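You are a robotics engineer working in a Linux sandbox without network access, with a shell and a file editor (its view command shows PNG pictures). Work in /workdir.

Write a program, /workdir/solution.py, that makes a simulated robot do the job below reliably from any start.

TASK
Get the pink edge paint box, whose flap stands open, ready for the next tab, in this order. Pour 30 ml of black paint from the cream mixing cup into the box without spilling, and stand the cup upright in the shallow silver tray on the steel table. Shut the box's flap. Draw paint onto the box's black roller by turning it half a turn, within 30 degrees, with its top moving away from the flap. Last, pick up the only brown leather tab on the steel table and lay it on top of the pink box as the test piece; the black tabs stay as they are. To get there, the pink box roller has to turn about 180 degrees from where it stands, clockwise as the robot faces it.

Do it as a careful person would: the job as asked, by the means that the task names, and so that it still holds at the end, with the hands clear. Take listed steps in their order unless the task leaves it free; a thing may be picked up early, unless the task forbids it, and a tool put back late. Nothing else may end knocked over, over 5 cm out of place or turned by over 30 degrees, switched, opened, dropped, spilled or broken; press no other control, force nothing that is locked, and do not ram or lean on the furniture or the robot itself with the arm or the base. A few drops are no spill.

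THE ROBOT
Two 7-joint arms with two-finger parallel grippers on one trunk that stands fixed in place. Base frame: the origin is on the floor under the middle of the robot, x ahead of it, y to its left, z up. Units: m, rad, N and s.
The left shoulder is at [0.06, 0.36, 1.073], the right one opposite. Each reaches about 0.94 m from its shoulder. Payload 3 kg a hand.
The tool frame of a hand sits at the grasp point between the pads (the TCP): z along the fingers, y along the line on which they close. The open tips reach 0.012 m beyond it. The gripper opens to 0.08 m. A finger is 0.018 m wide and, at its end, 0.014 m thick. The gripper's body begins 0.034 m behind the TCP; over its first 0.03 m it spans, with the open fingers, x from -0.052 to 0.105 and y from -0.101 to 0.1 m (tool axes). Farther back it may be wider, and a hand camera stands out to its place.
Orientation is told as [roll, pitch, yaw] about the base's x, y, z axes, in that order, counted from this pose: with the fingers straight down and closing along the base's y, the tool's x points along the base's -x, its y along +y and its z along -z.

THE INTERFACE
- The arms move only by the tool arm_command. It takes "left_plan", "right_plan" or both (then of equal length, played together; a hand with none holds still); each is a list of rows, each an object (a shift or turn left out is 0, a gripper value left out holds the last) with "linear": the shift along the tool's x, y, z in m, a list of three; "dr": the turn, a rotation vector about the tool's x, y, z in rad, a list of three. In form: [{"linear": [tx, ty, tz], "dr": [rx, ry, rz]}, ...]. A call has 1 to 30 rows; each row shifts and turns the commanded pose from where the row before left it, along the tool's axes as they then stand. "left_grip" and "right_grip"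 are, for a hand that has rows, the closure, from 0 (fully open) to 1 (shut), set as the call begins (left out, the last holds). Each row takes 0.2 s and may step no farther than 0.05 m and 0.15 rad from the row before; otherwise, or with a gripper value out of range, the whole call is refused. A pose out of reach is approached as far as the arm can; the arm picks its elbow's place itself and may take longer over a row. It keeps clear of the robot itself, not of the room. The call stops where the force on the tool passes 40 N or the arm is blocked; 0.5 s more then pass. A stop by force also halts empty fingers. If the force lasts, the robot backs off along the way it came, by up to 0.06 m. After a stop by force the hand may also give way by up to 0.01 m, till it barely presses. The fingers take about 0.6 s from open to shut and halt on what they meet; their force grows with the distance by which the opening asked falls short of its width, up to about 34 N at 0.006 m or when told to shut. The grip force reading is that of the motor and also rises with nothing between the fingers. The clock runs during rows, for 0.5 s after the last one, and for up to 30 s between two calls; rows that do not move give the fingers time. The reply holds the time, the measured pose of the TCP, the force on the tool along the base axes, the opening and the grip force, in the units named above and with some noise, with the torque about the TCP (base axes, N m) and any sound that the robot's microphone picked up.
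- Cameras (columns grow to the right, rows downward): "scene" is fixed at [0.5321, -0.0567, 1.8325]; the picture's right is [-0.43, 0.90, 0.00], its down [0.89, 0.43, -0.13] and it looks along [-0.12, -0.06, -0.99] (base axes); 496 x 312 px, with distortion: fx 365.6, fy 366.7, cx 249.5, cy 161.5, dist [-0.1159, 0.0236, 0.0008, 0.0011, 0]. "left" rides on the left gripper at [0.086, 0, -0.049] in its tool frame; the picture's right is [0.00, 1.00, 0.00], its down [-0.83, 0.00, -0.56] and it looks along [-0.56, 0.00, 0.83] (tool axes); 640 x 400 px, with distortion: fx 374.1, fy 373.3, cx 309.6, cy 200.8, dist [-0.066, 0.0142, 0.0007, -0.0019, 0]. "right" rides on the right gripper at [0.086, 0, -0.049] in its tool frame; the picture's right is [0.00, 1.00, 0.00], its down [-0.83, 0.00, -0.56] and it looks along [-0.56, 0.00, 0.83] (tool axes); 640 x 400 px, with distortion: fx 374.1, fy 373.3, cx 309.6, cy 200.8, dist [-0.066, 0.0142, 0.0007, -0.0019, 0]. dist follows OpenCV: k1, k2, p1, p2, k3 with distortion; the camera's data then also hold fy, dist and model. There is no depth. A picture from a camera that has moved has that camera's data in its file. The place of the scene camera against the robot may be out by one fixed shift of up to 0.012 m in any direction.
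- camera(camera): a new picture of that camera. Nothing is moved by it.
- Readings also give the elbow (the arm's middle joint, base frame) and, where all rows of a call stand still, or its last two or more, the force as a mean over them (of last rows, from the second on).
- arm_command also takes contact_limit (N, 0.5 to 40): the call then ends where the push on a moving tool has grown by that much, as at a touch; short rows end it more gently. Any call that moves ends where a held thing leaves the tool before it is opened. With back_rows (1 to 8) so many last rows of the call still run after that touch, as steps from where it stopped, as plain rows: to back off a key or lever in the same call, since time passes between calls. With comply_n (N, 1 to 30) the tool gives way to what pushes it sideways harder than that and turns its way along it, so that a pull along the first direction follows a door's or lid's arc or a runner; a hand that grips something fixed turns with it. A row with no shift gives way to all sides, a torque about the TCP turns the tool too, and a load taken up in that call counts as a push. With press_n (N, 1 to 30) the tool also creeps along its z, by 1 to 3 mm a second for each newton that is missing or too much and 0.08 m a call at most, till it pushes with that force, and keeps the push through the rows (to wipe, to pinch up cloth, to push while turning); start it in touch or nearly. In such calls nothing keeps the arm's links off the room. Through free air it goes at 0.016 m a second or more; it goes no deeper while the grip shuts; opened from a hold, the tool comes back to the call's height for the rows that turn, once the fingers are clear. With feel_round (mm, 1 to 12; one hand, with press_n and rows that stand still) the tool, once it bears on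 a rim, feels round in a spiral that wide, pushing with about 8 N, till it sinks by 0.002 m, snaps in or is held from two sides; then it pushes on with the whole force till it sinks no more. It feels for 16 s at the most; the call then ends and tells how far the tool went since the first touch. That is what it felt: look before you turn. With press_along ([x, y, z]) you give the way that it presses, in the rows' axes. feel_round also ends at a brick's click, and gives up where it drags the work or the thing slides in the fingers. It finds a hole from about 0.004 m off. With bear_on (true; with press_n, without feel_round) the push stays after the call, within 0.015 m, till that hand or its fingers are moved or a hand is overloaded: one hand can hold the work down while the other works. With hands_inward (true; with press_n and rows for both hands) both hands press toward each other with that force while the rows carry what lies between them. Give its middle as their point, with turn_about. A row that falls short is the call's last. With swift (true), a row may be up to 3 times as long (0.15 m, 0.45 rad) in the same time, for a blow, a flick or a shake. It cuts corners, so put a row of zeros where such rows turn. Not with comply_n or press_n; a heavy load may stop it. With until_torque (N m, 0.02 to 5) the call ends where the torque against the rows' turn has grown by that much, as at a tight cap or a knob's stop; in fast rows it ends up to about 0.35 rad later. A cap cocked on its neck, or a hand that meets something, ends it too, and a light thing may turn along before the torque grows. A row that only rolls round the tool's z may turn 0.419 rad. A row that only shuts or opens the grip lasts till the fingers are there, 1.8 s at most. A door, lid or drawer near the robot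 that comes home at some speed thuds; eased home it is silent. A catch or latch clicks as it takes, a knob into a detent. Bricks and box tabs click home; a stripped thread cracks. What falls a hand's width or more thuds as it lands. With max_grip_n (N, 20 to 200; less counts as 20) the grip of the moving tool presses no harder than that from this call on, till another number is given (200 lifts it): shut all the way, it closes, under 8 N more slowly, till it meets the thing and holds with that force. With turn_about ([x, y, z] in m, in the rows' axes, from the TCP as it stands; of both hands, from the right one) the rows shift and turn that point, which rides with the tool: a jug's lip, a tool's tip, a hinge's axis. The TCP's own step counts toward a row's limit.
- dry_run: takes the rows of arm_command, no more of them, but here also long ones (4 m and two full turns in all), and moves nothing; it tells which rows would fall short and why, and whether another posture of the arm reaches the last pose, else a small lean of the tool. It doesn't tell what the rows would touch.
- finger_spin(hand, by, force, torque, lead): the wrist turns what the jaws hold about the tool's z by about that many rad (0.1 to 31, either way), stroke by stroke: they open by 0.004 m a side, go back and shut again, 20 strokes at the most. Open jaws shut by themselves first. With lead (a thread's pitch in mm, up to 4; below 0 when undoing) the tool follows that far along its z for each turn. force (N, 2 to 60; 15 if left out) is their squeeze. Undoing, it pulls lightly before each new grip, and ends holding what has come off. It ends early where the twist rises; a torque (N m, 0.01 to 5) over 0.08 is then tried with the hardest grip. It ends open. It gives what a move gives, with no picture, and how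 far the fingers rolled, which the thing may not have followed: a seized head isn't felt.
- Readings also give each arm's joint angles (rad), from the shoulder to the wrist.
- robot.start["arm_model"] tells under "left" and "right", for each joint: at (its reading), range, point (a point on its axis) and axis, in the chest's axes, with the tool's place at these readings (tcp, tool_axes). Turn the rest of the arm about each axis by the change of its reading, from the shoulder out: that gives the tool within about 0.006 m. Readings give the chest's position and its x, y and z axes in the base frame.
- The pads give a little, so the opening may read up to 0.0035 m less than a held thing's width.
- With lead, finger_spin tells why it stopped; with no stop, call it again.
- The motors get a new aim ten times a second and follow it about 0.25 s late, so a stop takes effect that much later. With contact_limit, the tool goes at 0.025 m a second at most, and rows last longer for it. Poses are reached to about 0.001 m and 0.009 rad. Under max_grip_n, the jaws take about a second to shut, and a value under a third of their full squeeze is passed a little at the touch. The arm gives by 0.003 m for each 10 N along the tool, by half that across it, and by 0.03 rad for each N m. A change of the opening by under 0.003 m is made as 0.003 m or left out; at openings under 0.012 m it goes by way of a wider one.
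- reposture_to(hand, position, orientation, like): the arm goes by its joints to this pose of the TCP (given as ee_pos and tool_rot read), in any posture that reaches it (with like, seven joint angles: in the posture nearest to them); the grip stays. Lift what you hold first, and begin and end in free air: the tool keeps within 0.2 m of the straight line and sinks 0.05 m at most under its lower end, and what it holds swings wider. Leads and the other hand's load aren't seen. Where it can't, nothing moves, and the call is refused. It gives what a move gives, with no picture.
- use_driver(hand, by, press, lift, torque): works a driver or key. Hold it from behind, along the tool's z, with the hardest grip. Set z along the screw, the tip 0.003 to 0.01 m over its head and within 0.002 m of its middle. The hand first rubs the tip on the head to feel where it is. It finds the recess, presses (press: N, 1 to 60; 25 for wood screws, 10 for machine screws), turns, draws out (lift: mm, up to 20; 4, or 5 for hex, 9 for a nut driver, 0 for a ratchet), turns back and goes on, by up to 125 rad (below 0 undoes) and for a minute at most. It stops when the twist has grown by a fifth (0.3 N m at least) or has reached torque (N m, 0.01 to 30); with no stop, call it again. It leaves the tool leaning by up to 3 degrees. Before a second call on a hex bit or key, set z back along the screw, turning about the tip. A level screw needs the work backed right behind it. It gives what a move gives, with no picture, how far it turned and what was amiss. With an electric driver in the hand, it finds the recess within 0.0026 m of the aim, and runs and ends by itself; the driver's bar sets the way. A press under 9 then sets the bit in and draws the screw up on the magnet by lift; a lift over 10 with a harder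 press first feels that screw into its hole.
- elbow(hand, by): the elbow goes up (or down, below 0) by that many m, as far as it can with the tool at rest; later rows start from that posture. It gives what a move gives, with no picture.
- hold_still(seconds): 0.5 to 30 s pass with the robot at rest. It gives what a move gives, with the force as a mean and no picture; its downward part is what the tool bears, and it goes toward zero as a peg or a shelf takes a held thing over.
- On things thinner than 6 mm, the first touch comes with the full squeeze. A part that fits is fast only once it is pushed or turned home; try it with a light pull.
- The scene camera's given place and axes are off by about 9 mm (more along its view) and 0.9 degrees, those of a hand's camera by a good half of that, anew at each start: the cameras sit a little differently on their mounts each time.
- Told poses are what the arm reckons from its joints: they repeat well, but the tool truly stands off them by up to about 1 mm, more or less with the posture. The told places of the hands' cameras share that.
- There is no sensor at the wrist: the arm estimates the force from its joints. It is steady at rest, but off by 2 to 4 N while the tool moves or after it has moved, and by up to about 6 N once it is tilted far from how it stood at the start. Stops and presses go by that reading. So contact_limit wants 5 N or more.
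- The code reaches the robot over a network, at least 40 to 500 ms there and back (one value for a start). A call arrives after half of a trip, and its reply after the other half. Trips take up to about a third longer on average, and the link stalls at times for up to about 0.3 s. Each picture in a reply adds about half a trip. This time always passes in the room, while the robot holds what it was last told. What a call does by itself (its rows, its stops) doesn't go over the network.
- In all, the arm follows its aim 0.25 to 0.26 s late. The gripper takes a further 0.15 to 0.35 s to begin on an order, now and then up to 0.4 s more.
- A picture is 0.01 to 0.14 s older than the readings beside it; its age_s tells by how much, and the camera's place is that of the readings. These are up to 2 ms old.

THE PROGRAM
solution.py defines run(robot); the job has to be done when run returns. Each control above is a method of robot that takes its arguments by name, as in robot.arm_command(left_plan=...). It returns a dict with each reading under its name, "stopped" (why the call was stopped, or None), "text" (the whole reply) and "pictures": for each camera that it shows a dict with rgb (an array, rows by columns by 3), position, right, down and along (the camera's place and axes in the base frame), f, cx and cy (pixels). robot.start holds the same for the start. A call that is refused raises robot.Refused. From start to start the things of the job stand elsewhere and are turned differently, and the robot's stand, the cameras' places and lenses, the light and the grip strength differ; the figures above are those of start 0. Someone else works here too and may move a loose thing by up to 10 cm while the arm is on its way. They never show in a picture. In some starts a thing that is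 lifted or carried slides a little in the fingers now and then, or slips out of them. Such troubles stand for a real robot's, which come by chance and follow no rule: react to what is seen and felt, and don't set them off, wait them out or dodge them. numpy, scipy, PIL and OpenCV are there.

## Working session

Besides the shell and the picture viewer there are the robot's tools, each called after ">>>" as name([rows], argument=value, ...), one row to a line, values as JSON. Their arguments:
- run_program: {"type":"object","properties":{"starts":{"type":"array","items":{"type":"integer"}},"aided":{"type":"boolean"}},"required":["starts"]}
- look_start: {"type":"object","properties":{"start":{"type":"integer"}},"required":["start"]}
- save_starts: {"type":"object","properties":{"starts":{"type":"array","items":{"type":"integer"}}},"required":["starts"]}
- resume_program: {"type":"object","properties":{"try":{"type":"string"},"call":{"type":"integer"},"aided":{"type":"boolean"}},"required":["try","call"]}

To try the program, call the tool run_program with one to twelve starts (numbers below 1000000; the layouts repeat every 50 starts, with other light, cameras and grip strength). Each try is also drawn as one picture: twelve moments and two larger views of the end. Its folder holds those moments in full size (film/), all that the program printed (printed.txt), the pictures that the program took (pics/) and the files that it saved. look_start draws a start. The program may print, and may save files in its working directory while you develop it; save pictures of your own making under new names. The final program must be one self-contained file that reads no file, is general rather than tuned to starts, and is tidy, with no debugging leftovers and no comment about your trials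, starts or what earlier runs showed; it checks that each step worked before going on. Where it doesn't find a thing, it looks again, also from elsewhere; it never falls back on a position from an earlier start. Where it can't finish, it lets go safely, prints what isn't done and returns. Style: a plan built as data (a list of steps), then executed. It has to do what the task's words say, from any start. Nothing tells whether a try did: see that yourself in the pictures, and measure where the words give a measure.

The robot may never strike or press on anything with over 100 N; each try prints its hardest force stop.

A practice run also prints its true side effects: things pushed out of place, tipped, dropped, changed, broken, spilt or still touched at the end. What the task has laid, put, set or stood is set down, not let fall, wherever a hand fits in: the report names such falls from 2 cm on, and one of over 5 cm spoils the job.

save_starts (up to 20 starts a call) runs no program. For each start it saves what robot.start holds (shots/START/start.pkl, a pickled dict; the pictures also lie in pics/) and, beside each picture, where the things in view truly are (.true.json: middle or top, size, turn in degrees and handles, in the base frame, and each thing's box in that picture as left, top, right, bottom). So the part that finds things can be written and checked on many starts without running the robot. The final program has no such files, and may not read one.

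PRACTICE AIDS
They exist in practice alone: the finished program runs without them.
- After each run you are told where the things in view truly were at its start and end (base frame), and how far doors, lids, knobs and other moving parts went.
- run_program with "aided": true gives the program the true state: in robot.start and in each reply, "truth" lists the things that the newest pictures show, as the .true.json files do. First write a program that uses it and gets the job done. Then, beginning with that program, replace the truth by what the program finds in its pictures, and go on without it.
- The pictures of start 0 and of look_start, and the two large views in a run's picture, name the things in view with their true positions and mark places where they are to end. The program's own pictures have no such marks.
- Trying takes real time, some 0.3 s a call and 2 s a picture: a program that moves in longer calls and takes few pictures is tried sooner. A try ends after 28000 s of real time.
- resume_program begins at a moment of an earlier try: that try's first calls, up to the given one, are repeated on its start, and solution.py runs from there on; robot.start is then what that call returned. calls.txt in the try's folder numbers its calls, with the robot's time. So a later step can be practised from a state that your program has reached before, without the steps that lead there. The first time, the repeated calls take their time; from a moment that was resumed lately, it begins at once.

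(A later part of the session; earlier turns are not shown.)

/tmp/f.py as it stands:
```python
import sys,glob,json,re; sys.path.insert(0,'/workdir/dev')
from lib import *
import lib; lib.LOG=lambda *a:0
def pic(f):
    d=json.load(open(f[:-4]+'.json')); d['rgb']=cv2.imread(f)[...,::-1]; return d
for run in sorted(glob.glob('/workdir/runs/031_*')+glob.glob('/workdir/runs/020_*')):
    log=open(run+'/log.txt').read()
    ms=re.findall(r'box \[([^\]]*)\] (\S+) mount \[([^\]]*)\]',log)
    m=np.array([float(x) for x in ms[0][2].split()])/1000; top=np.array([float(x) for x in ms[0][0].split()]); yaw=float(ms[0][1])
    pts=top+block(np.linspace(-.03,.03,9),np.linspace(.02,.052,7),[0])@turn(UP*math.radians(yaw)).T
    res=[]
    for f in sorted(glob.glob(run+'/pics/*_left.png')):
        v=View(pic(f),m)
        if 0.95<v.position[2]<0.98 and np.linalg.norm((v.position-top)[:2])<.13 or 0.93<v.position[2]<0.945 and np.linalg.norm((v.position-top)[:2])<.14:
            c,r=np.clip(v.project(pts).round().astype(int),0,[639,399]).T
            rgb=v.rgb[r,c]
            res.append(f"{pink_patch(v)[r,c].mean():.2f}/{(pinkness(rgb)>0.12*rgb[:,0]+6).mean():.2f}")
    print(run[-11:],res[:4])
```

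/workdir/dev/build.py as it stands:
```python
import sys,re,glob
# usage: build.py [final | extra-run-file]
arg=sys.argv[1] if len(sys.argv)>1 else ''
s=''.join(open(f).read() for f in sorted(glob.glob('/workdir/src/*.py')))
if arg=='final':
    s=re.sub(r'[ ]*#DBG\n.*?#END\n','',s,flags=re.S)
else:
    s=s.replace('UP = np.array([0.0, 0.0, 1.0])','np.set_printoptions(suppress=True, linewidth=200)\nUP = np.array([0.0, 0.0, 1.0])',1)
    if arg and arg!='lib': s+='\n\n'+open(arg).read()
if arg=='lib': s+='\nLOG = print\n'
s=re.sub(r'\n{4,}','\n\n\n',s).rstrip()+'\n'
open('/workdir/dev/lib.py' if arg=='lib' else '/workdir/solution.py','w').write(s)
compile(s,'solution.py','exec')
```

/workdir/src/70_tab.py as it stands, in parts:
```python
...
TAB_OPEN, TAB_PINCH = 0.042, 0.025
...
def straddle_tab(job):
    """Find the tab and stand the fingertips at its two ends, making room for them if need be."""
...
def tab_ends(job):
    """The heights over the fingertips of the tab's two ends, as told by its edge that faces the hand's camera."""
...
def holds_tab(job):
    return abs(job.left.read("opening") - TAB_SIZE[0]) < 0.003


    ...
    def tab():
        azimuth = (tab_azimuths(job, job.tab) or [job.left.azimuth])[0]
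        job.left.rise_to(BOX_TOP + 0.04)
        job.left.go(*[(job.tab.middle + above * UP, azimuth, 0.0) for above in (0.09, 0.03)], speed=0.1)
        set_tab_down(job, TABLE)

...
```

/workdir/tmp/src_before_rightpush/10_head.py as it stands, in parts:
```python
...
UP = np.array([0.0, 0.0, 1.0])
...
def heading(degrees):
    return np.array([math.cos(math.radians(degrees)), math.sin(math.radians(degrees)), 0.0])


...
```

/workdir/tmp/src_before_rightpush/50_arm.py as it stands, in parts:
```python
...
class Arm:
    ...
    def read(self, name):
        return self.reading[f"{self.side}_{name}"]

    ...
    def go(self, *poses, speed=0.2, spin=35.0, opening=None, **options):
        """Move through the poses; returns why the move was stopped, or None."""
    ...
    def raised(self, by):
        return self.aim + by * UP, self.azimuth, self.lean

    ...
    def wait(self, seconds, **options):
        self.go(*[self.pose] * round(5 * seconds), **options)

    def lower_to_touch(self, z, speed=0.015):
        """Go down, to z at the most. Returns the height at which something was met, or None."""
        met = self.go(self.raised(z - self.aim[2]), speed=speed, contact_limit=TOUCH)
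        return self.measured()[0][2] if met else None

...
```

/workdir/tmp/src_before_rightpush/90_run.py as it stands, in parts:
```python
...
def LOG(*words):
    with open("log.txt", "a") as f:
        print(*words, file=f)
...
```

View /workdir/tmp/m.png

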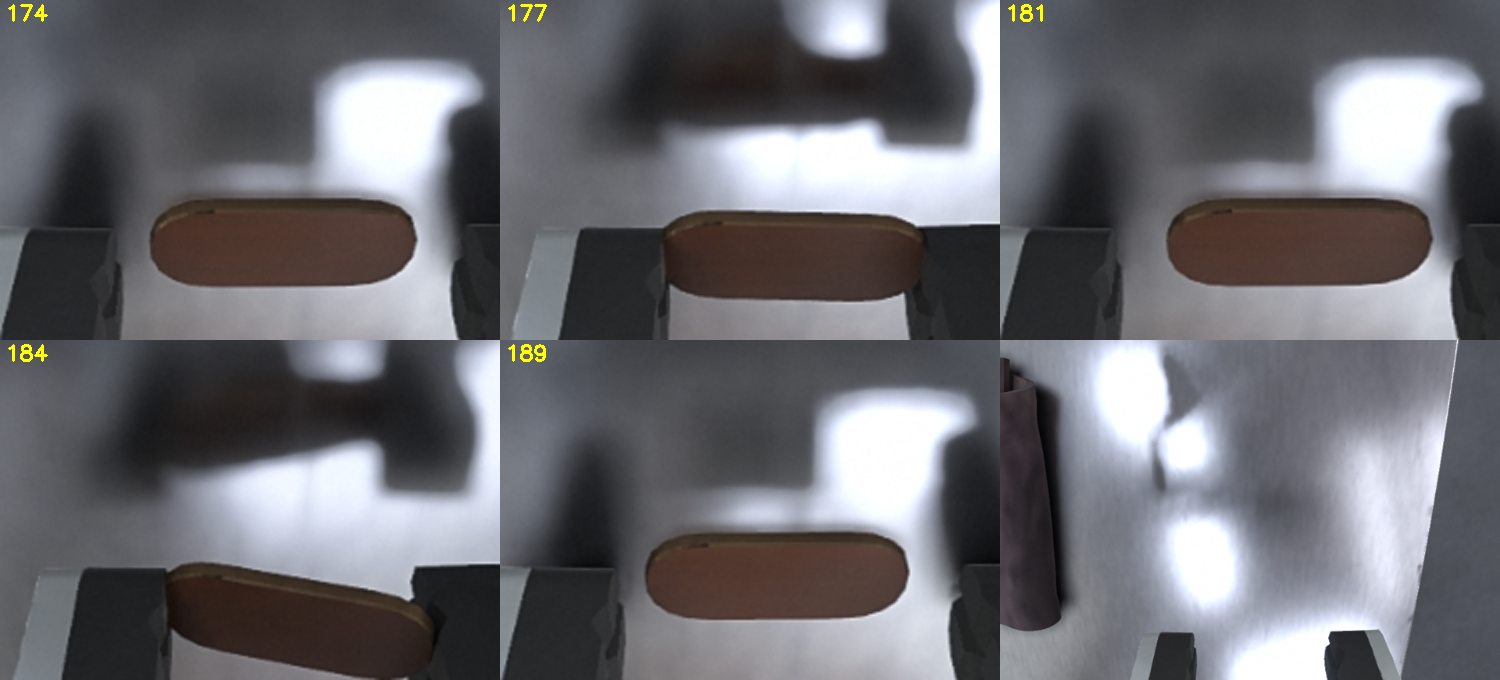

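```bash
cd /workdir; for f in x_pinch x_pinch2 x_pinch3 x_hold x_hold2 x_hold3; do echo "--- $f"; grep -n -E "opening=|for .* in" dev/$f.py | cut -c1-190 | head -9; done
```

```text
--- x_pinch
2:    for k in range(3):
--- x_pinch2
6:    for c in (cx - 35, cx + 35):
18:    for n in range(3):
19:        arm.reach(tab_grasp(arm, tab, 0.06), opening=.043, max_grip_n=20)
25:        arm.wait(1, opening=0)
33:        for k in list(moves) * 2:
38:        arm.go(p); arm.go(arm.raised(-0.007 * ('LOST' not in out)), speed=.02); arm.wait(1.0, opening=.043); arm.go(arm.raised(.02))
--- x_pinch3
2:    t = [t for t in arm.reading['truth'] if t['name'] == 'leather tab']
10:    arm.reach(tab_grasp(arm, tab, 0.06), opening=.045); arm.look()
14:    res = {v: [] for v in VARIANTS}
15:    for k in range(N):
16:        for v in VARIANTS:
19:            for _ in range(3):
26:            arm.go((p + .001 * UP, az + dyaw, 0.), opening=wide / 1000, max_grip_n=grip)
28:            arm.wait(0.6, opening=0)
32:            arm.wait(0.4, opening=.045)
--- x_hold
3:    things = [t for t in arm.pic.get("truth") or [] if t["name"] == "leather tab"]
18:    for k in range(20):
24:        arm.wait(1.0, opening=TAB_PINCH, max_grip_n=200)
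33:            for _ in range(2):
46:        arm.wait(0.6, opening=TAB_OPEN)
--- x_hold2
3:    things = [t for t in arm.pic.get("truth") or [] if t["name"] == "leather tab"]
18:    for k in range(32):
26:            arm.wait(1.0, opening=0.0300, max_grip_n=200)
28:            arm.wait(1.0, opening=TAB_PINCH, max_grip_n=200)
30:                arm.wait(1.0, opening=TAB_PINCH, max_grip_n=20)
32:                arm.wait(1.0, opening={'C': 0.0295, 'E': 0.0304}[variant])
41:            for _ in range(2):
54:        arm.wait(0.6, opening=TAB_OPEN)
--- x_hold3
3:    things = [t for t in arm.pic.get("truth") or [] if t["name"] == "leather tab"]
18:    for k in range(20):
25:        arm.wait(1.0, opening=TAB_PINCH, max_grip_n=200)
35:        arm.wait(0.6, opening=TAB_OPEN)
```

```bash
cd /workdir; cat dev/x_hold2.py; echo ------; cat dev/x_hold3.py; echo; grep -H "pinch" runs/0{43,55,58}_start*/log.txt | wc -l; for d in runs/055_start*; do echo -n "$(grep -c pinch $d/log.txt) "; done
```

```text
def truth_in_hand(job):
    arm = job.left
    things = [t for t in arm.pic.get("truth") or [] if t["name"] == "leather tab"]
    tip = arm.measured()[0] - TIP * UP
    if not things:
        return "none"
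    t = min(things, key=lambda t: np.linalg.norm(np.array(t["centre"]) - tip))
    rel = hand_axes(arm.azimuth, 0.0).T @ (np.array(t["centre"]) - tip) * [1000, 1000, -1000]
    return f"{rel[0]:.0f},{rel[2]:.0f} t{t.get('tilt')}"

def look(self):
    self.pic = self.robot.camera(camera=self.side)
    return View(self.pic["pictures"][self.side], self.mount)
Arm.look = look

def hold_test(job):
    arm = job.left
    for k in range(32):
        variant = 'BCDE'[(k + k // 4) % 4]
        if k % 4 == 0 or not kept:
            straddle_tab(job)
            place, azimuth, lean = arm.raised(0.0001)
            job.tab_ahead = (job.tab.middle - place) @ heading(azimuth)
        arm.go((place + (0.0, 0.001, -0.001, 0.0)[k % 4] * heading(azimuth + 90), azimuth, lean))
        if variant == 'D':
            arm.wait(1.0, opening=0.0300, max_grip_n=200)
        else:
            arm.wait(1.0, opening=TAB_PINCH, max_grip_n=200)
            if variant == 'B':
                arm.wait(1.0, opening=TAB_PINCH, max_grip_n=20)
            else:
                arm.wait(1.0, opening={'C': 0.0295, 'E': 0.0304}[variant])
        arm.go(arm.raised(0.011), speed=0.03)
        kept = holds_tab(job)
        line = f"  hold {variant} F{arm.read('gripper_force')} "
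        if kept:
            ends = tab_ends(job)
            line += f"{np.sort(1000 * ends).round(1)} {arm.read('opening')}"
            home, t0 = arm.pose, arm.reading["time"]
            a, b = (home[0] + [0.02, 0.01, 0.008], home[1] - 10, 0.0), (home[0] + [-0.01, 0.01, 0.003], home[1] + 10, 0.0)
            for _ in range(2):
                arm.go(*[a, b] * 3, home, speed=0.06, spin=30)
                if not holds_tab(job):
                    kept = False
                    line += f" | DROP after {arm.reading['time'] - t0:.1f}"
                    break
            if kept:
                ends = tab_ends(job)
                line += f" | {np.sort(1000 * ends).round(1)} {arm.read('opening')} "
                arm.lower_to_touch(place[2] + 0.0007)
        else:
            line += "missed"
        LOG(line)
        arm.wait(0.6, opening=TAB_OPEN)

PLAN = [PLAN[0], ("hold", hold_test, 3)]
------
def truth_in_hand(job):
    arm = job.left
    things = [t for t in arm.pic.get("truth") or [] if t["name"] == "leather tab"]
    tip = arm.measured()[0] - TIP * UP
    if not things:
        return "none"
    t = min(things, key=lambda t: np.linalg.norm(np.array(t["centre"]) - tip))
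    rel = hand_axes(arm.azimuth, 0.0).T @ (np.array(t["centre"]) - tip) * [1000, 1000, -1000]
    return f"{rel[0]:.0f},{rel[2]:.0f} t{t.get('tilt')}"

def look(self):
    self.pic = self.robot.camera(camera=self.side)
    return View(self.pic["pictures"][self.side], self.mount)
Arm.look = look

def hold_test(job):
    arm = job.left
    for k in range(20):
        if k % 4 == 0 or not kept:
            straddle_tab(job)
            place, azimuth, lean = arm.raised(0.0001)
            job.tab_ahead = (job.tab.middle - place) @ heading(azimuth)
        arm.go((place + (0.0, 0.001, -0.001, 0.0)[k % 4] * heading(azimuth + 90), azimuth, lean))
        lying = tab_ends(job)
        arm.wait(1.0, opening=TAB_PINCH, max_grip_n=200)
        kept = holds_tab(job)
        line = f"  hold {1000 * lying.mean():.1f} "
        if kept:
            line += f"{np.sort(1000 * (tab_ends(job) - lying.mean())).round(1)} {truth_in_hand(job)}"
            if k % 4 == 1:
                arm.go(arm.raised(0.011), speed=0.03)
                line += f" lifted {np.sort(1000 * (tab_ends(job) - lying.mean())).round(1)}"
                arm.lower_to_touch(place[2] + 0.0007)
        LOG(line)
        arm.wait(0.6, opening=TAB_OPEN)

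PLAN = [PLAN[0], ("hold", hold_test, 3)]

110
4 1 4 3 1 10 2 1 0 6 2 1 
```

```bash
cd /workdir; cat > dev/x_hold4.py <<'E'

def hold_test(job):
    arm, kept = job.left, False
    for k in range(40):
        variant = 'ABCD'[(k + k // 4) % 4]
        if k % 8 == 0 or not kept:
            straddle_tab(job)
            place, azimuth, lean = arm.raised(0.0001)
            job.tab_ahead = (job.tab.middle - place) @ heading(azimuth)
            lying = np.clip(tab_ends(job).mean(), -0.001, 0.0015)
        arm.go((place + (0.0, 0.001, -0.001, 0.0)[k % 4] * heading(azimuth + 90) + (0.0004 if variant == 'D' else 0) * UP, azimuth, lean))
        stops = []
        if variant in 'BD':
            stops.append(arm.go(*[arm.pose] * 3, opening=0.0335, max_grip_n=200))
        if variant == 'C':
            stops.append(arm.go(*[arm.pose] * 7, opening=0.0, max_grip_n=30))
        else:
            stops.append(arm.go(*[arm.pose] * 5, opening=TAB_PINCH, max_grip_n=200))
        arm.go(arm.raised(0.011), speed=0.03)
        kept = holds_tab(job)
        line = f"  hold {variant} stop {int(any(stops))} q5 {arm.read('joint angles')[4]:.1f} "
        if kept:
            ends = np.sort(1000 * (tab_ends(job) - lying))
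            line += f"ends {ends[0]:.1f} {ends[1]:.1f} {arm.read('opening')}"
            arm.lower_to_touch(place[2] + 0.0007)
        else:
            line += f"missed {arm.read('opening')}"
        LOG(line)
        arm.wait(0.6, opening=TAB_OPEN, max_grip_n=200)

PLAN = [PLAN[0], ("hold", hold_test, 1)]
E
cat > dev/t_hold4.py <<'E'
import glob,re,sys,numpy as np,collections
D=collections.defaultdict(list)
for f in sum([glob.glob(f'/workdir/runs/{r}_start*/log.txt') for r in sys.argv[1:]],[]):
    for l in open(f):
        m=re.match(r'  hold (\w) stop (\d) q5 ([-\d.]+) (?:ends ([-\d.]+) ([-\d.]+)|missed)',l)
        if m: D[m.group(1)].append([int(m.group(2)),float(m.group(3)),float(m.group(4) or 'nan'),float(m.group(5) or 'nan')])
for k in sorted(D):
    a=np.array(D[k]); ok=~np.isnan(a[:,2])
    print(k,'n',len(a),'stops',int(a[:,0].sum()),'missed',(~ok).sum(),'accepted',((a[:,2]>2.4)&(a[:,3]-a[:,2]<3)).sum(),'low',np.percentile(a[ok,2],[10,50,90]).round(1),'slant',np.percentile(a[ok,3]-a[ok,2],[10,50,90]).round(1))
E
python dev/build.py dev/x_hold4.py
```

```text
(no output)
```

>>> run_program(starts=[39,40,44,33,32,49,9,29], aided=true)

```text
start 39: the program ran to its end; ended at 80 s after 52 calls; force stops 0; side effects: none; picture: runs/059_start39/film.png
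truly, at the start (base frame, m): mixing cup middle [0.527, -0.151, 0.795], turned -33.0 degrees; edge paint box middle [0.36, -0.094, 0.788], turned -95.0 degrees; drying tray middle [0.7, -0.145, 0.758], turned 0.0 degrees; pink paint box flap middle [0.36, -0.095, 0.838], turned to 115.0 degrees (shut 0.0, open 115.0); pink box roller middle [0.358, -0.124, 0.794], turned to 0.0 degrees (shut 0.0, open 360.0); leather tab middle [0.325, 0.377, 0.751], turned 84.0 degrees; leather tab middle [0.572, 0.14, 0.758], turned -68.0 degrees; leather tab middle [0.598, 0.126, 0.756], turned 18.0 degrees; leather tab middle [0.627, 0.085, 0.762], turned 18.0 degrees; leather tab middle [0.639, 0.119, 0.759], turned -7.0 degrees; leather tab middle [0.642, 0.151, 0.759], turned 30.0 degrees; leather tab middle [0.611, 0.101, 0.757], turned -78.0 degrees; leather tab middle [0.594, 0.148, 0.754], turned 14.0 degrees; leather tab middle [0.584, 0.114, 0.755], turned -13.0 degrees; leather tab middle [0.622, 0.163, 0.756], turned -4.0 degrees; leather tab middle [0.639, 0.089, 0.761], turned 20.0 degrees
truly, at the end (base frame, m): mixing cup middle [0.527, -0.151, 0.795], turned -33.0 degrees; edge paint box middle [0.36, -0.094, 0.788], turned -95.0 degrees; drying tray middle [0.7, -0.145, 0.758], turned 0.0 degrees; pink paint box flap middle [0.36, -0.095, 0.838], turned to 115.0 degrees (shut 0.0, open 115.0); pink box roller middle [0.358, -0.124, 0.794], turned to 0.0 degrees (shut 0.0, open 360.0); wiping rag middle [0.436, 0.243, 0.76], its own corners [[0.357, 0.287, 0.759], [0.362, 0.191, 0.762], [0.51, 0.17, 0.757], [0.502, 0.263, 0.76]], 39% lying open; leather tab middle [0.499, 0.176, 0.751], turned -45.0 degrees; leather tab middle [0.519, 0.142, 0.758],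 turned 1.0 degrees; leather tab middle [0.526, 0.147, 0.753], turned 3.0 degrees; leather tab middle [0.482, 0.13, 0.754], turned 33.0 degrees; leather tab middle [0.516, 0.132, 0.756], turned -33.0 degrees; leather tab middle [0.439, 0.128, 0.751], turned -40.0 degrees; leather tab middle [0.47, 0.125, 0.752], turned 75.0 degrees; leather tab middle [0.509, 0.123, 0.757], turned 5.0 degrees; leather tab middle [0.508, 0.129, 0.752], turned 15.0 degrees; leather tab middle [0.545, 0.13, 0.758], turned -39.0 degrees
truly, parts that move: pink paint box flap turns from 0 (shut) to 115 (open) degrees: 115 at the start, 115 to 115 on the way, 115 at the end; pink box roller turns from 0 (shut) to 360 (open) degrees: 0 at the start, 0 to 0 on the way, 0 at the end
Trying to hold: the brown tab is not to be seen.
Not done: hold.

start 40: the program ran to its end; ended at 387 s after 327 calls; force stops 2, the hardest at 40 N; side effects: none; picture: runs/059_start40/film.png
truly, at the start (base frame, m): mixing cup middle [0.54, -0.23, 0.795], turned -90.0 degrees; edge paint box middle [0.36, -0.194, 0.788], turned -95.0 degrees; drying tray middle [0.7, -0.245, 0.758], turned 0.0 degrees; pink paint box flap middle [0.36, -0.195, 0.838], turned to 115.0 degrees (shut 0.0, open 115.0); pink box roller middle [0.358, -0.224, 0.794], turned to 0.0 degrees (shut 0.0, open 360.0); leather tab middle [0.316, 0.255, 0.751], turned -174.0 degrees; leather tab middle [0.572, 0.04, 0.758], turned -68.0 degrees; leather tab middle [0.545, 0.03, 0.758], turned -39.0 degrees; leather tab middle [0.561, 0.01, 0.757], turned 51.0 degrees; leather tab middle [0.598, 0.026, 0.756], turned 18.0 degrees; leather tab middle [0.561, 0.04, 0.756], turned 33.0 degrees; leather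 tab middle [0.627, -0.015, 0.762], turned 18.0 degrees; leather tab middle [0.584, 0.014, 0.755], turned -13.0 degrees; leather tab middle [0.519, 0.042, 0.758], turned 1.0 degrees; leather tab middle [0.594, 0.048, 0.754], turned 14.0 degrees; leather tab middle [0.611, 0.001, 0.757], turned -78.0 degrees
truly, at the end (base frame, m): mixing cup middle [0.54, -0.23, 0.795], turned -90.0 degrees; edge paint box middle [0.36, -0.194, 0.788], turned -95.0 degrees; drying tray middle [0.7, -0.245, 0.758], turned 0.0 degrees; pink paint box flap middle [0.36, -0.195, 0.838], turned to 115.0 degrees (shut 0.0, open 115.0); pink box roller middle [0.358, -0.224, 0.794], turned to 0.0 degrees (shut 0.0, open 360.0); leather tab middle [0.325, 0.264, 0.751], turned -173.0 degrees; wiping rag middle [0.436, 0.143, 0.76], its own corners [[0.357, 0.187, 0.759], [0.362, 0.091, 0.762], [0.51, 0.07, 0.757], [0.502, 0.163, 0.76]], 39% lying open; leather tab middle [0.346, 0.014, 0.751], turned -66.0 degrees; leather tab middle [0.324, 0.007, 0.751], turned -88.0 degrees; leather tab middle [0.439, 0.028, 0.751], turned -40.0 degrees; leather tab middle [0.37, 0.003, 0.751], turned -68.0 degrees; leather tab middle [0.447, 0.014, 0.753], turned -79.0 degrees; leather tab middle [0.47, 0.025, 0.752], turned 75.0 degrees; leather tab middle [0.482, 0.03, 0.754], turned 33.0 degrees; leather tab middle [0.519, 0.042, 0.758], turned 1.0 degrees; leather tab middle [0.465, 0.002, 0.751], turned -96.0 degrees
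truly, parts that move: pink paint box flap turns from 0 (shut) to 115 (open) degrees: 115 at the start, 115 to 115 on the way, 115 at the end; pink box roller turns from 0 (shut) to 360 (open) degrees: 0 at the start, 0 to 0 on the way, 0 at the end
Done.

start 44: the program ran to its end; ended at 422 s after 326 calls; force stops 6, the hardest at 40 N; side effects: none; picture: runs/059_start44/film.png
truly, at the start (base frame, m): mixing cup middle [0.425, -0.247, 0.795], turned 19.0 degrees; edge paint box middle [0.26, -0.194, 0.788], turned -95.0 degrees; drying tray middle [0.791, -0.176, 0.758], turned -9.0 degrees; pink paint box flap middle [0.26, -0.195, 0.838], turned to 115.0 degrees (shut 0.0, open 115.0); pink box roller middle [0.258, -0.224, 0.794], turned to 0.0 degrees (shut 0.0, open 360.0); leather tab middle [0.32, 0.251, 0.751], turned -80.0 degrees; leather tab middle [0.419, 0.042, 0.758], turned 1.0 degrees; leather tab middle [0.409, 0.023, 0.757], turned 5.0 degrees; leather tab middle [0.416, 0.032, 0.756], turned -33.0 degrees; leather tab middle [0.445, 0.03, 0.758], turned -39.0 degrees; leather tab middle [0.408, 0.001, 0.758], turned -36.0 degrees; leather tab middle [0.414, 0.005, 0.757], turned 11.0 degrees; leather tab middle [0.378, -0.017, 0.761], turned 74.0 degrees; leather tab middle [0.416, 0.026, 0.754], turned 3.0 degrees; leather tab middle [0.42, 0.008, 0.755], turned -1.0 degrees; leather tab middle [0.382, 0.03, 0.754], turned 33.0 degrees
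truly, at the end (base frame, m): mixing cup middle [0.425, -0.247, 0.795], turned 19.0 degrees; edge paint box middle [0.26, -0.194, 0.788], turned -95.0 degrees; drying tray middle [0.791, -0.176, 0.758], turned -9.0 degrees; pink paint box flap middle [0.26, -0.195, 0.838], turned to 115.0 degrees (shut 0.0, open 115.0); pink box roller middle [0.258, -0.224, 0.794], turned to 0.0 degrees (shut 0.0, open 360.0); leather tab middle [0.311, 0.247, 0.751], turned -66.0 degrees; wiping rag middle [0.336, 0.143, 0.76], its own corners [[0.257, 0.187, 0.759], [0.262, 0.091, 0.762], [0.41, 0.07, 0.757], [0.402, 0.163, 0.76]], 39% lying open; leather tab middle [0.382, 0.03, 0.754], turned 33.0 degrees; leather tab middle [0.347, 0.014, 0.753], turned -79.0 degrees; leather tab middle [0.27, 0.003, 0.751], turned -68.0 degrees; leather tab middle [0.445, 0.03, 0.758], turned -39.0 degrees; leather tab middle [0.472, 0.04, 0.758], turned -68.0 degrees; leather tab middle [0.378, -0.017, 0.761], turned 74.0 degrees; leather tab middle [0.494, 0.048, 0.754], turned 14.0 degrees; leather tab middle [0.461, 0.01, 0.757], turned 51.0 degrees; leather tab middle [0.522, 0.063, 0.756], turned -4.0 degrees
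truly, parts that move: pink paint box flap turns from 0 (shut) to 115 (open) degrees: 115 at the start, 115 to 115 on the way, 115 at the end; pink box roller turns from 0 (shut) to 360 (open) degrees: 0 at the start, 0 to 0 on the way, 0 at the end
Done.

start 33: the program ran to its end; ended at 501 s after 341 calls; force stops 3, the hardest at 40 N; side effects: rag is still touched; picture: runs/059_start33/film.png
truly, at the start (base frame, m): mixing cup middle [0.545, -0.194, 0.795], turned 33.0 degrees; edge paint box middle [0.36, -0.144, 0.788], turned -95.0 degrees; drying tray middle [0.7, -0.195, 0.758], turned 0.0 degrees; pink paint box flap middle [0.36, -0.145, 0.838], turned to 115.0 degrees (shut 0.0, open 115.0); pink box roller middle [0.358, -0.174, 0.794], turned to 0.0 degrees (shut 0.0, open 360.0); leather tab middle [0.335, 0.273, 0.751], turned 92.0 degrees; leather tab middle [0.639, 0.127, 0.758], turned -51.0 degrees; leather tab middle [0.642, 0.101, 0.759], turned 30.0 degrees; leather tab middle [0.666, 0.124, 0.756], turned -36.0 degrees; leather tab middle [0.684, 0.121, 0.757], turned -33.0 degrees; leather tab middle [0.656, 0.102, 0.756], turned -8.0 degrees; leather tab middle [0.622, 0.113, 0.756], turned -4.0 degrees; leather tab middle [0.638, 0.125, 0.754], turned -52.0 degrees; leather tab middle [0.627, 0.121, 0.755], turned 25.0 degrees; leather tab middle [0.675, 0.119, 0.754], turned 8.0 degrees; leather tab middle [0.681, 0.091, 0.757], turned -89.0 degrees
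truly, at the end (base frame, m): mixing cup middle [0.545, -0.194, 0.795], turned 33.0 degrees; edge paint box middle [0.36, -0.144, 0.788], turned -95.0 degrees; drying tray middle [0.7, -0.195, 0.758], turned 0.0 degrees; pink paint box flap middle [0.36, -0.145, 0.838], turned to 115.0 degrees (shut 0.0, open 115.0); pink box roller middle [0.358, -0.174, 0.794], turned to 0.0 degrees (shut 0.0, open 360.0); leather tab middle [0.327, 0.263, 0.751], turned 128.0 degrees; wiping rag middle [0.436, 0.193, 0.76], its own corners [[0.358, 0.237, 0.759], [0.362, 0.141, 0.762], [0.51, 0.119, 0.757], [0.502, 0.213, 0.76]], 39% lying open; leather tab middle [0.346, 0.064, 0.751], turned -66.0 degrees; leather tab middle [0.324, 0.057, 0.751], turned -88.0 degrees; leather tab middle [0.37, 0.053, 0.751], turned -68.0 degrees; leather tab middle [0.439, 0.078, 0.751], turned -40.0 degrees; leather tab middle [0.499, 0.125, 0.751], turned -45.0 degrees; leather tab middle [0.447, 0.064, 0.753], turned -79.0 degrees; leather tab middle [0.47, 0.075, 0.752], turned 75.0 degrees; leather tab middle [0.482, 0.08, 0.754], turned 33.0 degrees; leather tab middle [0.465, 0.052, 0.751], turned -96.0 degrees
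truly, parts that move: pink paint box flap turns from 0 (shut) to 115 (open) degrees: 115 at the start, 115 to 115 on the way, 115 at the end; pink box roller turns from 0 (shut) to 360 (open) degrees: 0 at the start, 0 to 0 on the way, 0 at the end
Done.

start 32: the program ran to its end; ended at 75 s after 52 calls; force stops 0; side effects: none; picture: runs/059_start32/film.png
truly, at the start (base frame, m): mixing cup middle [0.559, -0.265, 0.795], turned 38.0 degrees; edge paint box middle [0.36, -0.194, 0.788], turned -95.0 degrees; drying tray middle [0.801, -0.234, 0.758], turned 0.0 degrees; pink paint box flap middle [0.36, -0.195, 0.838], turned to 115.0 degrees (shut 0.0, open 115.0); pink box roller middle [0.358, -0.224, 0.794], turned to 0.0 degrees (shut 0.0, open 360.0); leather tab middle [0.354, 0.34, 0.751], turned 28.0 degrees; round bamboo stand middle [0.374, -0.198, 0.759], turned -90.0 degrees; leather tab middle [0.484, -0.164, 0.753], turned -30.0 degrees; leather tab middle [0.473, -0.146, 0.759], turned -12.0 degrees; leather tab middle [0.46, -0.144, 0.761], turned 11.0 degrees; leather tab middle [0.47, -0.153, 0.753], turned 18.0 degrees; leather tab middle [0.591, -0.157, 0.764], turned 36.0 degrees; leather tab middle [0.592, -0.163, 0.76], turned 22.0 degrees; leather tab middle [0.493, -0.147, 0.754], turned -25.0 degrees; leather tab middle [0.56, -0.157, 0.754], turned 63.0 degrees; leather tab middle [0.539, -0.155, 0.751], turned -28.0 degrees
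truly, at the end (base frame, m): mixing cup middle [0.559, -0.265, 0.795], turned 38.0 degrees; edge paint box middle [0.36, -0.194, 0.788], turned -95.0 degrees; drying tray middle [0.801, -0.234, 0.758], turned 0.0 degrees; pink paint box flap middle [0.36, -0.195, 0.838], turned to 115.0 degrees (shut 0.0, open 115.0); pink box roller middle [0.358, -0.224, 0.794], turned to 0.0 degrees (shut 0.0, open 360.0); wiping rag middle [0.436, 0.143, 0.76], its own corners [[0.357, 0.187, 0.759], [0.362, 0.091, 0.762], [0.51, 0.07, 0.757], [0.502, 0.163, 0.76]], 39% lying open; round bamboo stand middle [0.374, -0.198, 0.759], turned -90.0 degrees; leather tab middle [0.499, 0.076, 0.751], turned -45.0 degrees
truly, parts that move: pink paint box flap turns from 0 (shut) to 115 (open) degrees: 115 at the start, 115 to 115 on the way, 115 at the end; pink box roller turns from 0 (shut) to 360 (open) degrees: 0 at the start, 0 to 0 on the way, 0 at the end
Trying to hold: the brown tab is not to be seen.
Not done: hold.

start 49: the program ran to its end; ended at 413 s after 308 calls; force stops 3, the hardest at 40 N; side effects: none; picture: runs/059_start49/film.png
truly, at the start (base frame, m): mixing cup middle [0.549, -0.26, 0.795], turned -81.0 degrees; edge paint box middle [0.36, -0.194, 0.788], turned -95.0 degrees; drying tray middle [0.7, -0.245, 0.758], turned 0.0 degrees; pink paint box flap middle [0.36, -0.195, 0.838], turned to 115.0 degrees (shut 0.0, open 115.0); pink box roller middle [0.358, -0.224, 0.794], turned to 0.0 degrees (shut 0.0, open 360.0); leather tab middle [0.363, 0.334, 0.751], turned 13.0 degrees; leather tab middle [0.627, -0.015, 0.762], turned 18.0 degrees; leather tab middle [0.639, -0.011, 0.761], turned 20.0 degrees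; leather tab middle [0.661, -0.031, 0.762], turned -12.0 degrees; leather tab middle [0.652, -0.004, 0.76], turned -21.0 degrees; leather tab middle [0.681, -0.006, 0.761], turned -16.0 degrees; leather tab middle [0.639, 0.019, 0.759], turned -7.0 degrees; leather tab middle [0.641, -0.027, 0.759], turned -39.0 degrees; leather tab middle [0.647, -0.015, 0.757], turned 45.0 degrees; leather tab middle [0.656, 0.017, 0.757], turned -5.0 degrees; leather tab middle [0.676, -0.023, 0.759], turned -15.0 degrees
truly, at the end (base frame, m): mixing cup middle [0.549, -0.26, 0.795], turned -81.0 degrees; edge paint box middle [0.36, -0.194, 0.788], turned -95.0 degrees; drying tray middle [0.7, -0.245, 0.758], turned 0.0 degrees; pink paint box flap middle [0.36, -0.195, 0.838], turned to 115.0 degrees (shut 0.0, open 115.0); pink box roller middle [0.358, -0.224, 0.794], turned to 0.0 degrees (shut 0.0, open 360.0); leather tab middle [0.37, 0.329, 0.766], turned -176.0 degrees; wiping rag middle [0.436, 0.143, 0.76], its own corners [[0.357, 0.187, 0.759], [0.362, 0.091, 0.762], [0.51, 0.07, 0.757], [0.502, 0.163, 0.76]], 39% lying open; round bamboo stand middle [0.374, -0.198, 0.759], turned -90.0 degrees
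truly, parts that move: pink paint box flap turns from 0 (shut) to 115 (open) degrees: 115 at the start, 115 to 115 on the way, 115 at the end; pink box roller turns from 0 (shut) to 360 (open) degrees: 0 at the start, 0 to 0 on the way, 0 at the end
Trying to hold: the brown tab is not to be seen.
Not done: hold.

start 9: the program ran to its end; ended at 70 s after 52 calls; force stops 0; side effects: none; picture: runs/059_start9/film.png
truly, at the start (base frame, m): mixing cup middle [0.65, -0.194, 0.795], turned -23.0 degrees; edge paint box middle [0.46, -0.144, 0.788], turned -95.0 degrees; drying tray middle [0.8, -0.195, 0.758], turned 0.0 degrees; pink paint box flap middle [0.46, -0.145, 0.838], turned to 115.0 degrees (shut 0.0, open 115.0); pink box roller middle [0.458, -0.174, 0.794], turned to 0.0 degrees (shut 0.0, open 360.0); leather tab middle [0.498, 0.35, 0.751], turned 128.0 degrees; wiping rag middle [0.536, 0.193, 0.76], its own corners [[0.457, 0.237, 0.759], [0.462, 0.141, 0.762], [0.61, 0.12, 0.757], [0.602, 0.213, 0.76]], 39% lying open; leather tab middle [0.619, 0.092, 0.758], turned 1.0 degrees; leather tab middle [0.599, 0.126, 0.751], turned -45.0 degrees; leather tab middle [0.582, 0.08, 0.754], turned 33.0 degrees; leather tab middle [0.616, 0.082, 0.756], turned -33.0 degrees; leather tab middle [0.609, 0.073, 0.757], turned 5.0 degrees; leather tab middle [0.57, 0.075, 0.752], turned 75.0 degrees; leather tab middle [0.626, 0.097, 0.753], turned 3.0 degrees; leather tab middle [0.539, 0.078, 0.751], turned -40.0 degrees; leather tab middle [0.616, 0.076, 0.754], turned 3.0 degrees
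truly, at the end (base frame, m): mixing cup middle [0.65, -0.194, 0.795], turned -23.0 degrees; edge paint box middle [0.46, -0.144, 0.788], turned -95.0 degrees; drying tray middle [0.8, -0.195, 0.758], turned 0.0 degrees; pink paint box flap middle [0.46, -0.145, 0.838], turned to 115.0 degrees (shut 0.0, open 115.0); pink box roller middle [0.458, -0.174, 0.794], turned to 0.0 degrees (shut 0.0, open 360.0); leather tab middle [0.499, 0.353, 0.766], turned -52.0 degrees; wiping rag middle [0.536, 0.193, 0.76], its own corners [[0.457, 0.237, 0.759], [0.462, 0.141, 0.762], [0.61, 0.12, 0.757], [0.602, 0.213, 0.76]], 39% lying open; leather tab middle [0.599, 0.126, 0.751], turned -45.0 degrees
truly, parts that move: pink paint box flap turns from 0 (shut) to 115 (open) degrees: 115 at the start, 115 to 115 on the way, 115 at the end; pink box roller turns from 0 (shut) to 360 (open) degrees: 0 at the start, 0 to 0 on the way, 0 at the end
Trying to hold: the brown tab is not to be seen.
Not done: hold.

start 29: the program ran to its end; ended at 359 s after 307 calls; force stops 2, the hardest at 40 N; side effects: none; picture: runs/059_start29/film.png
truly, at the start (base frame, m): mixing cup middle [0.516, -0.187, 0.795], turned 107.0 degrees; edge paint box middle [0.36, -0.144, 0.788], turned -95.0 degrees; drying tray middle [0.7, -0.195, 0.758], turned 0.0 degrees; pink paint box flap middle [0.36, -0.145, 0.838], turned to 115.0 degrees (shut 0.0, open 115.0); pink box roller middle [0.358, -0.174, 0.794], turned to 0.0 degrees (shut 0.0, open 360.0); leather tab middle [0.505, 0.296, 0.751], turned 152.0 degrees; leather tab middle [0.572, 0.09, 0.758], turned -68.0 degrees; leather tab middle [0.639, 0.126, 0.758], turned -51.0 degrees; leather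 tab middle [0.622, 0.112, 0.756], turned -4.0 degrees; leather tab middle [0.627, 0.121, 0.755], turned 25.0 degrees; leather tab middle [0.561, 0.09, 0.756], turned 33.0 degrees; leather tab middle [0.594, 0.098, 0.754], turned 14.0 degrees; leather tab middle [0.545, 0.08, 0.758], turned -39.0 degrees; leather tab middle [0.642, 0.101, 0.759], turned 30.0 degrees; leather tab middle [0.519, 0.092, 0.758], turned 1.0 degrees; leather tab middle [0.638, 0.125, 0.754], turned -52.0 degrees
truly, at the end (base frame, m): mixing cup middle [0.516, -0.187, 0.795], turned 107.0 degrees; edge paint box middle [0.36, -0.144, 0.788], turned -95.0 degrees; drying tray middle [0.7, -0.195, 0.758], turned 0.0 degrees; pink paint box flap middle [0.36, -0.145, 0.838], turned to 115.0 degrees (shut 0.0, open 115.0); pink box roller middle [0.358, -0.174, 0.794], turned to 0.0 degrees (shut 0.0, open 360.0); leather tab middle [0.506, 0.301, 0.751], turned 147.0 degrees; wiping rag middle [0.436, 0.193, 0.76], its own corners [[0.357, 0.237, 0.759], [0.362, 0.141, 0.762], [0.51, 0.12, 0.757], [0.502, 0.213, 0.76]], 39% lying open; leather tab middle [0.519, 0.092, 0.758], turned 1.0 degrees; leather tab middle [0.639, 0.126, 0.758], turned -51.0 degrees; leather tab middle [0.482, 0.08, 0.754], turned 33.0 degrees; leather tab middle [0.572, 0.09, 0.758], turned -68.0 degrees; leather tab middle [0.594, 0.098, 0.754], turned 14.0 degrees; leather tab middle [0.622, 0.112, 0.756], turned -4.0 degrees; leather tab middle [0.545, 0.08, 0.758], turned -39.0 degrees; leather tab middle [0.509, 0.073, 0.757], turned 5.0 degrees; leather tab middle [0.666, 0.124, 0.756], turned -36.0 degrees
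truly, parts that move: pink paint box flap turns from 0 (shut) to 115 (open) degrees: 115 at the start, 115 to 115 on the way, 115 at the end; pink box roller turns from 0 (shut) to 360 (open) degrees: 0 at the start, 0 to 0 on the way, 0 at the end
Done.
```

```bash
cd /workdir; r=$(ls runs | tail -1 | cut -c1-3); python dev/t_hold4.py $r; grep -H -E "hold . stop 1|missed" runs/${r}_start*/log.txt | sed 's/\/log.txt//'; grep -c "at 40 N" runs/${r}_start*/log.txt
```

```text
A n 52 stops 0 missed 3 accepted 5 low [0.1 1.6 3. ] slant [0.4 3.1 8.4]
B n 52 stops 2 missed 3 accepted 3 low [-0.6  0.9  2.2] slant [0.4 1.6 5.5]
C n 52 stops 4 missed 7 accepted 6 low [-0.8  1.2  2.6] slant [0.4 2.1 6. ]
D n 48 stops 1 missed 7 accepted 2 low [-1.   0.4  1.7] slant [0.3 1.8 5.5]
runs/059_start29:  hold B stop 1 q5 -0.5 ends 1.2 2.2 0.0301
runs/059_start29:  hold C stop 1 q5 -0.5 ends -13.5 17.1 0.0324
runs/059_start32:  hold C stop 0 q5 -0.9 missed 0.0016
runs/059_start33:  hold A stop 0 q5 1.6 missed 0.0245
runs/059_start33:  hold A stop 0 q5 1.6 missed 0.0252
runs/059_start33:  hold D stop 0 q5 1.6 missed 0.0252
runs/059_start33:  hold B stop 0 q5 1.6 missed 0.0245
runs/059_start33:  hold C stop 0 q5 1.6 missed 0.0018
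runs/059_start39:  hold C stop 0 q5 1.5 missed 0.0016
runs/059_start40:  hold D stop 0 q5 1.7 missed 0.0247
runs/059_start40:  hold D stop 0 q5 1.7 missed 0.0255
runs/059_start40:  hold D stop 0 q5 1.6 missed 0.0247
runs/059_start40:  hold C stop 1 q5 1.6 missed 0.0353
runs/059_start44:  hold D stop 1 q5 1.6 missed 0.025
runs/059_start44:  hold D stop 0 q5 1.6 missed 0.0252
runs/059_start44:  hold C stop 1 q5 1.5 missed 0.0
runs/059_start49:  hold B stop 0 q5 -0.3 missed 0.0218
runs/059_start49:  hold D stop 0 q5 -0.4 missed 0.0254
runs/059_start49:  hold B stop 1 q5 -0.4 ends 1.6 2.0 0.0304
runs/059_start49:  hold B stop 0 q5 -0.4 missed 0.0251
runs/059_start49:  hold A stop 0 q5 -0.9 missed 0.0254
runs/059_start49:  hold C stop 1 q5 -0.8 ends 1.0 3.4 0.0302
runs/059_start49:  hold C stop 0 q5 -0.8 missed 0.0016
runs/059_start9:  hold C stop 0 q5 -0.4 missed 0.0016
runs/059_start29/log.txt:2
runs/059_start32/log.txt:0
runs/059_start33/log.txt:3
runs/059_start39/log.txt:0
runs/059_start40/log.txt:2
runs/059_start44/log.txt:6
runs/059_start49/log.txt:3
runs/059_start9/log.txt:0
```

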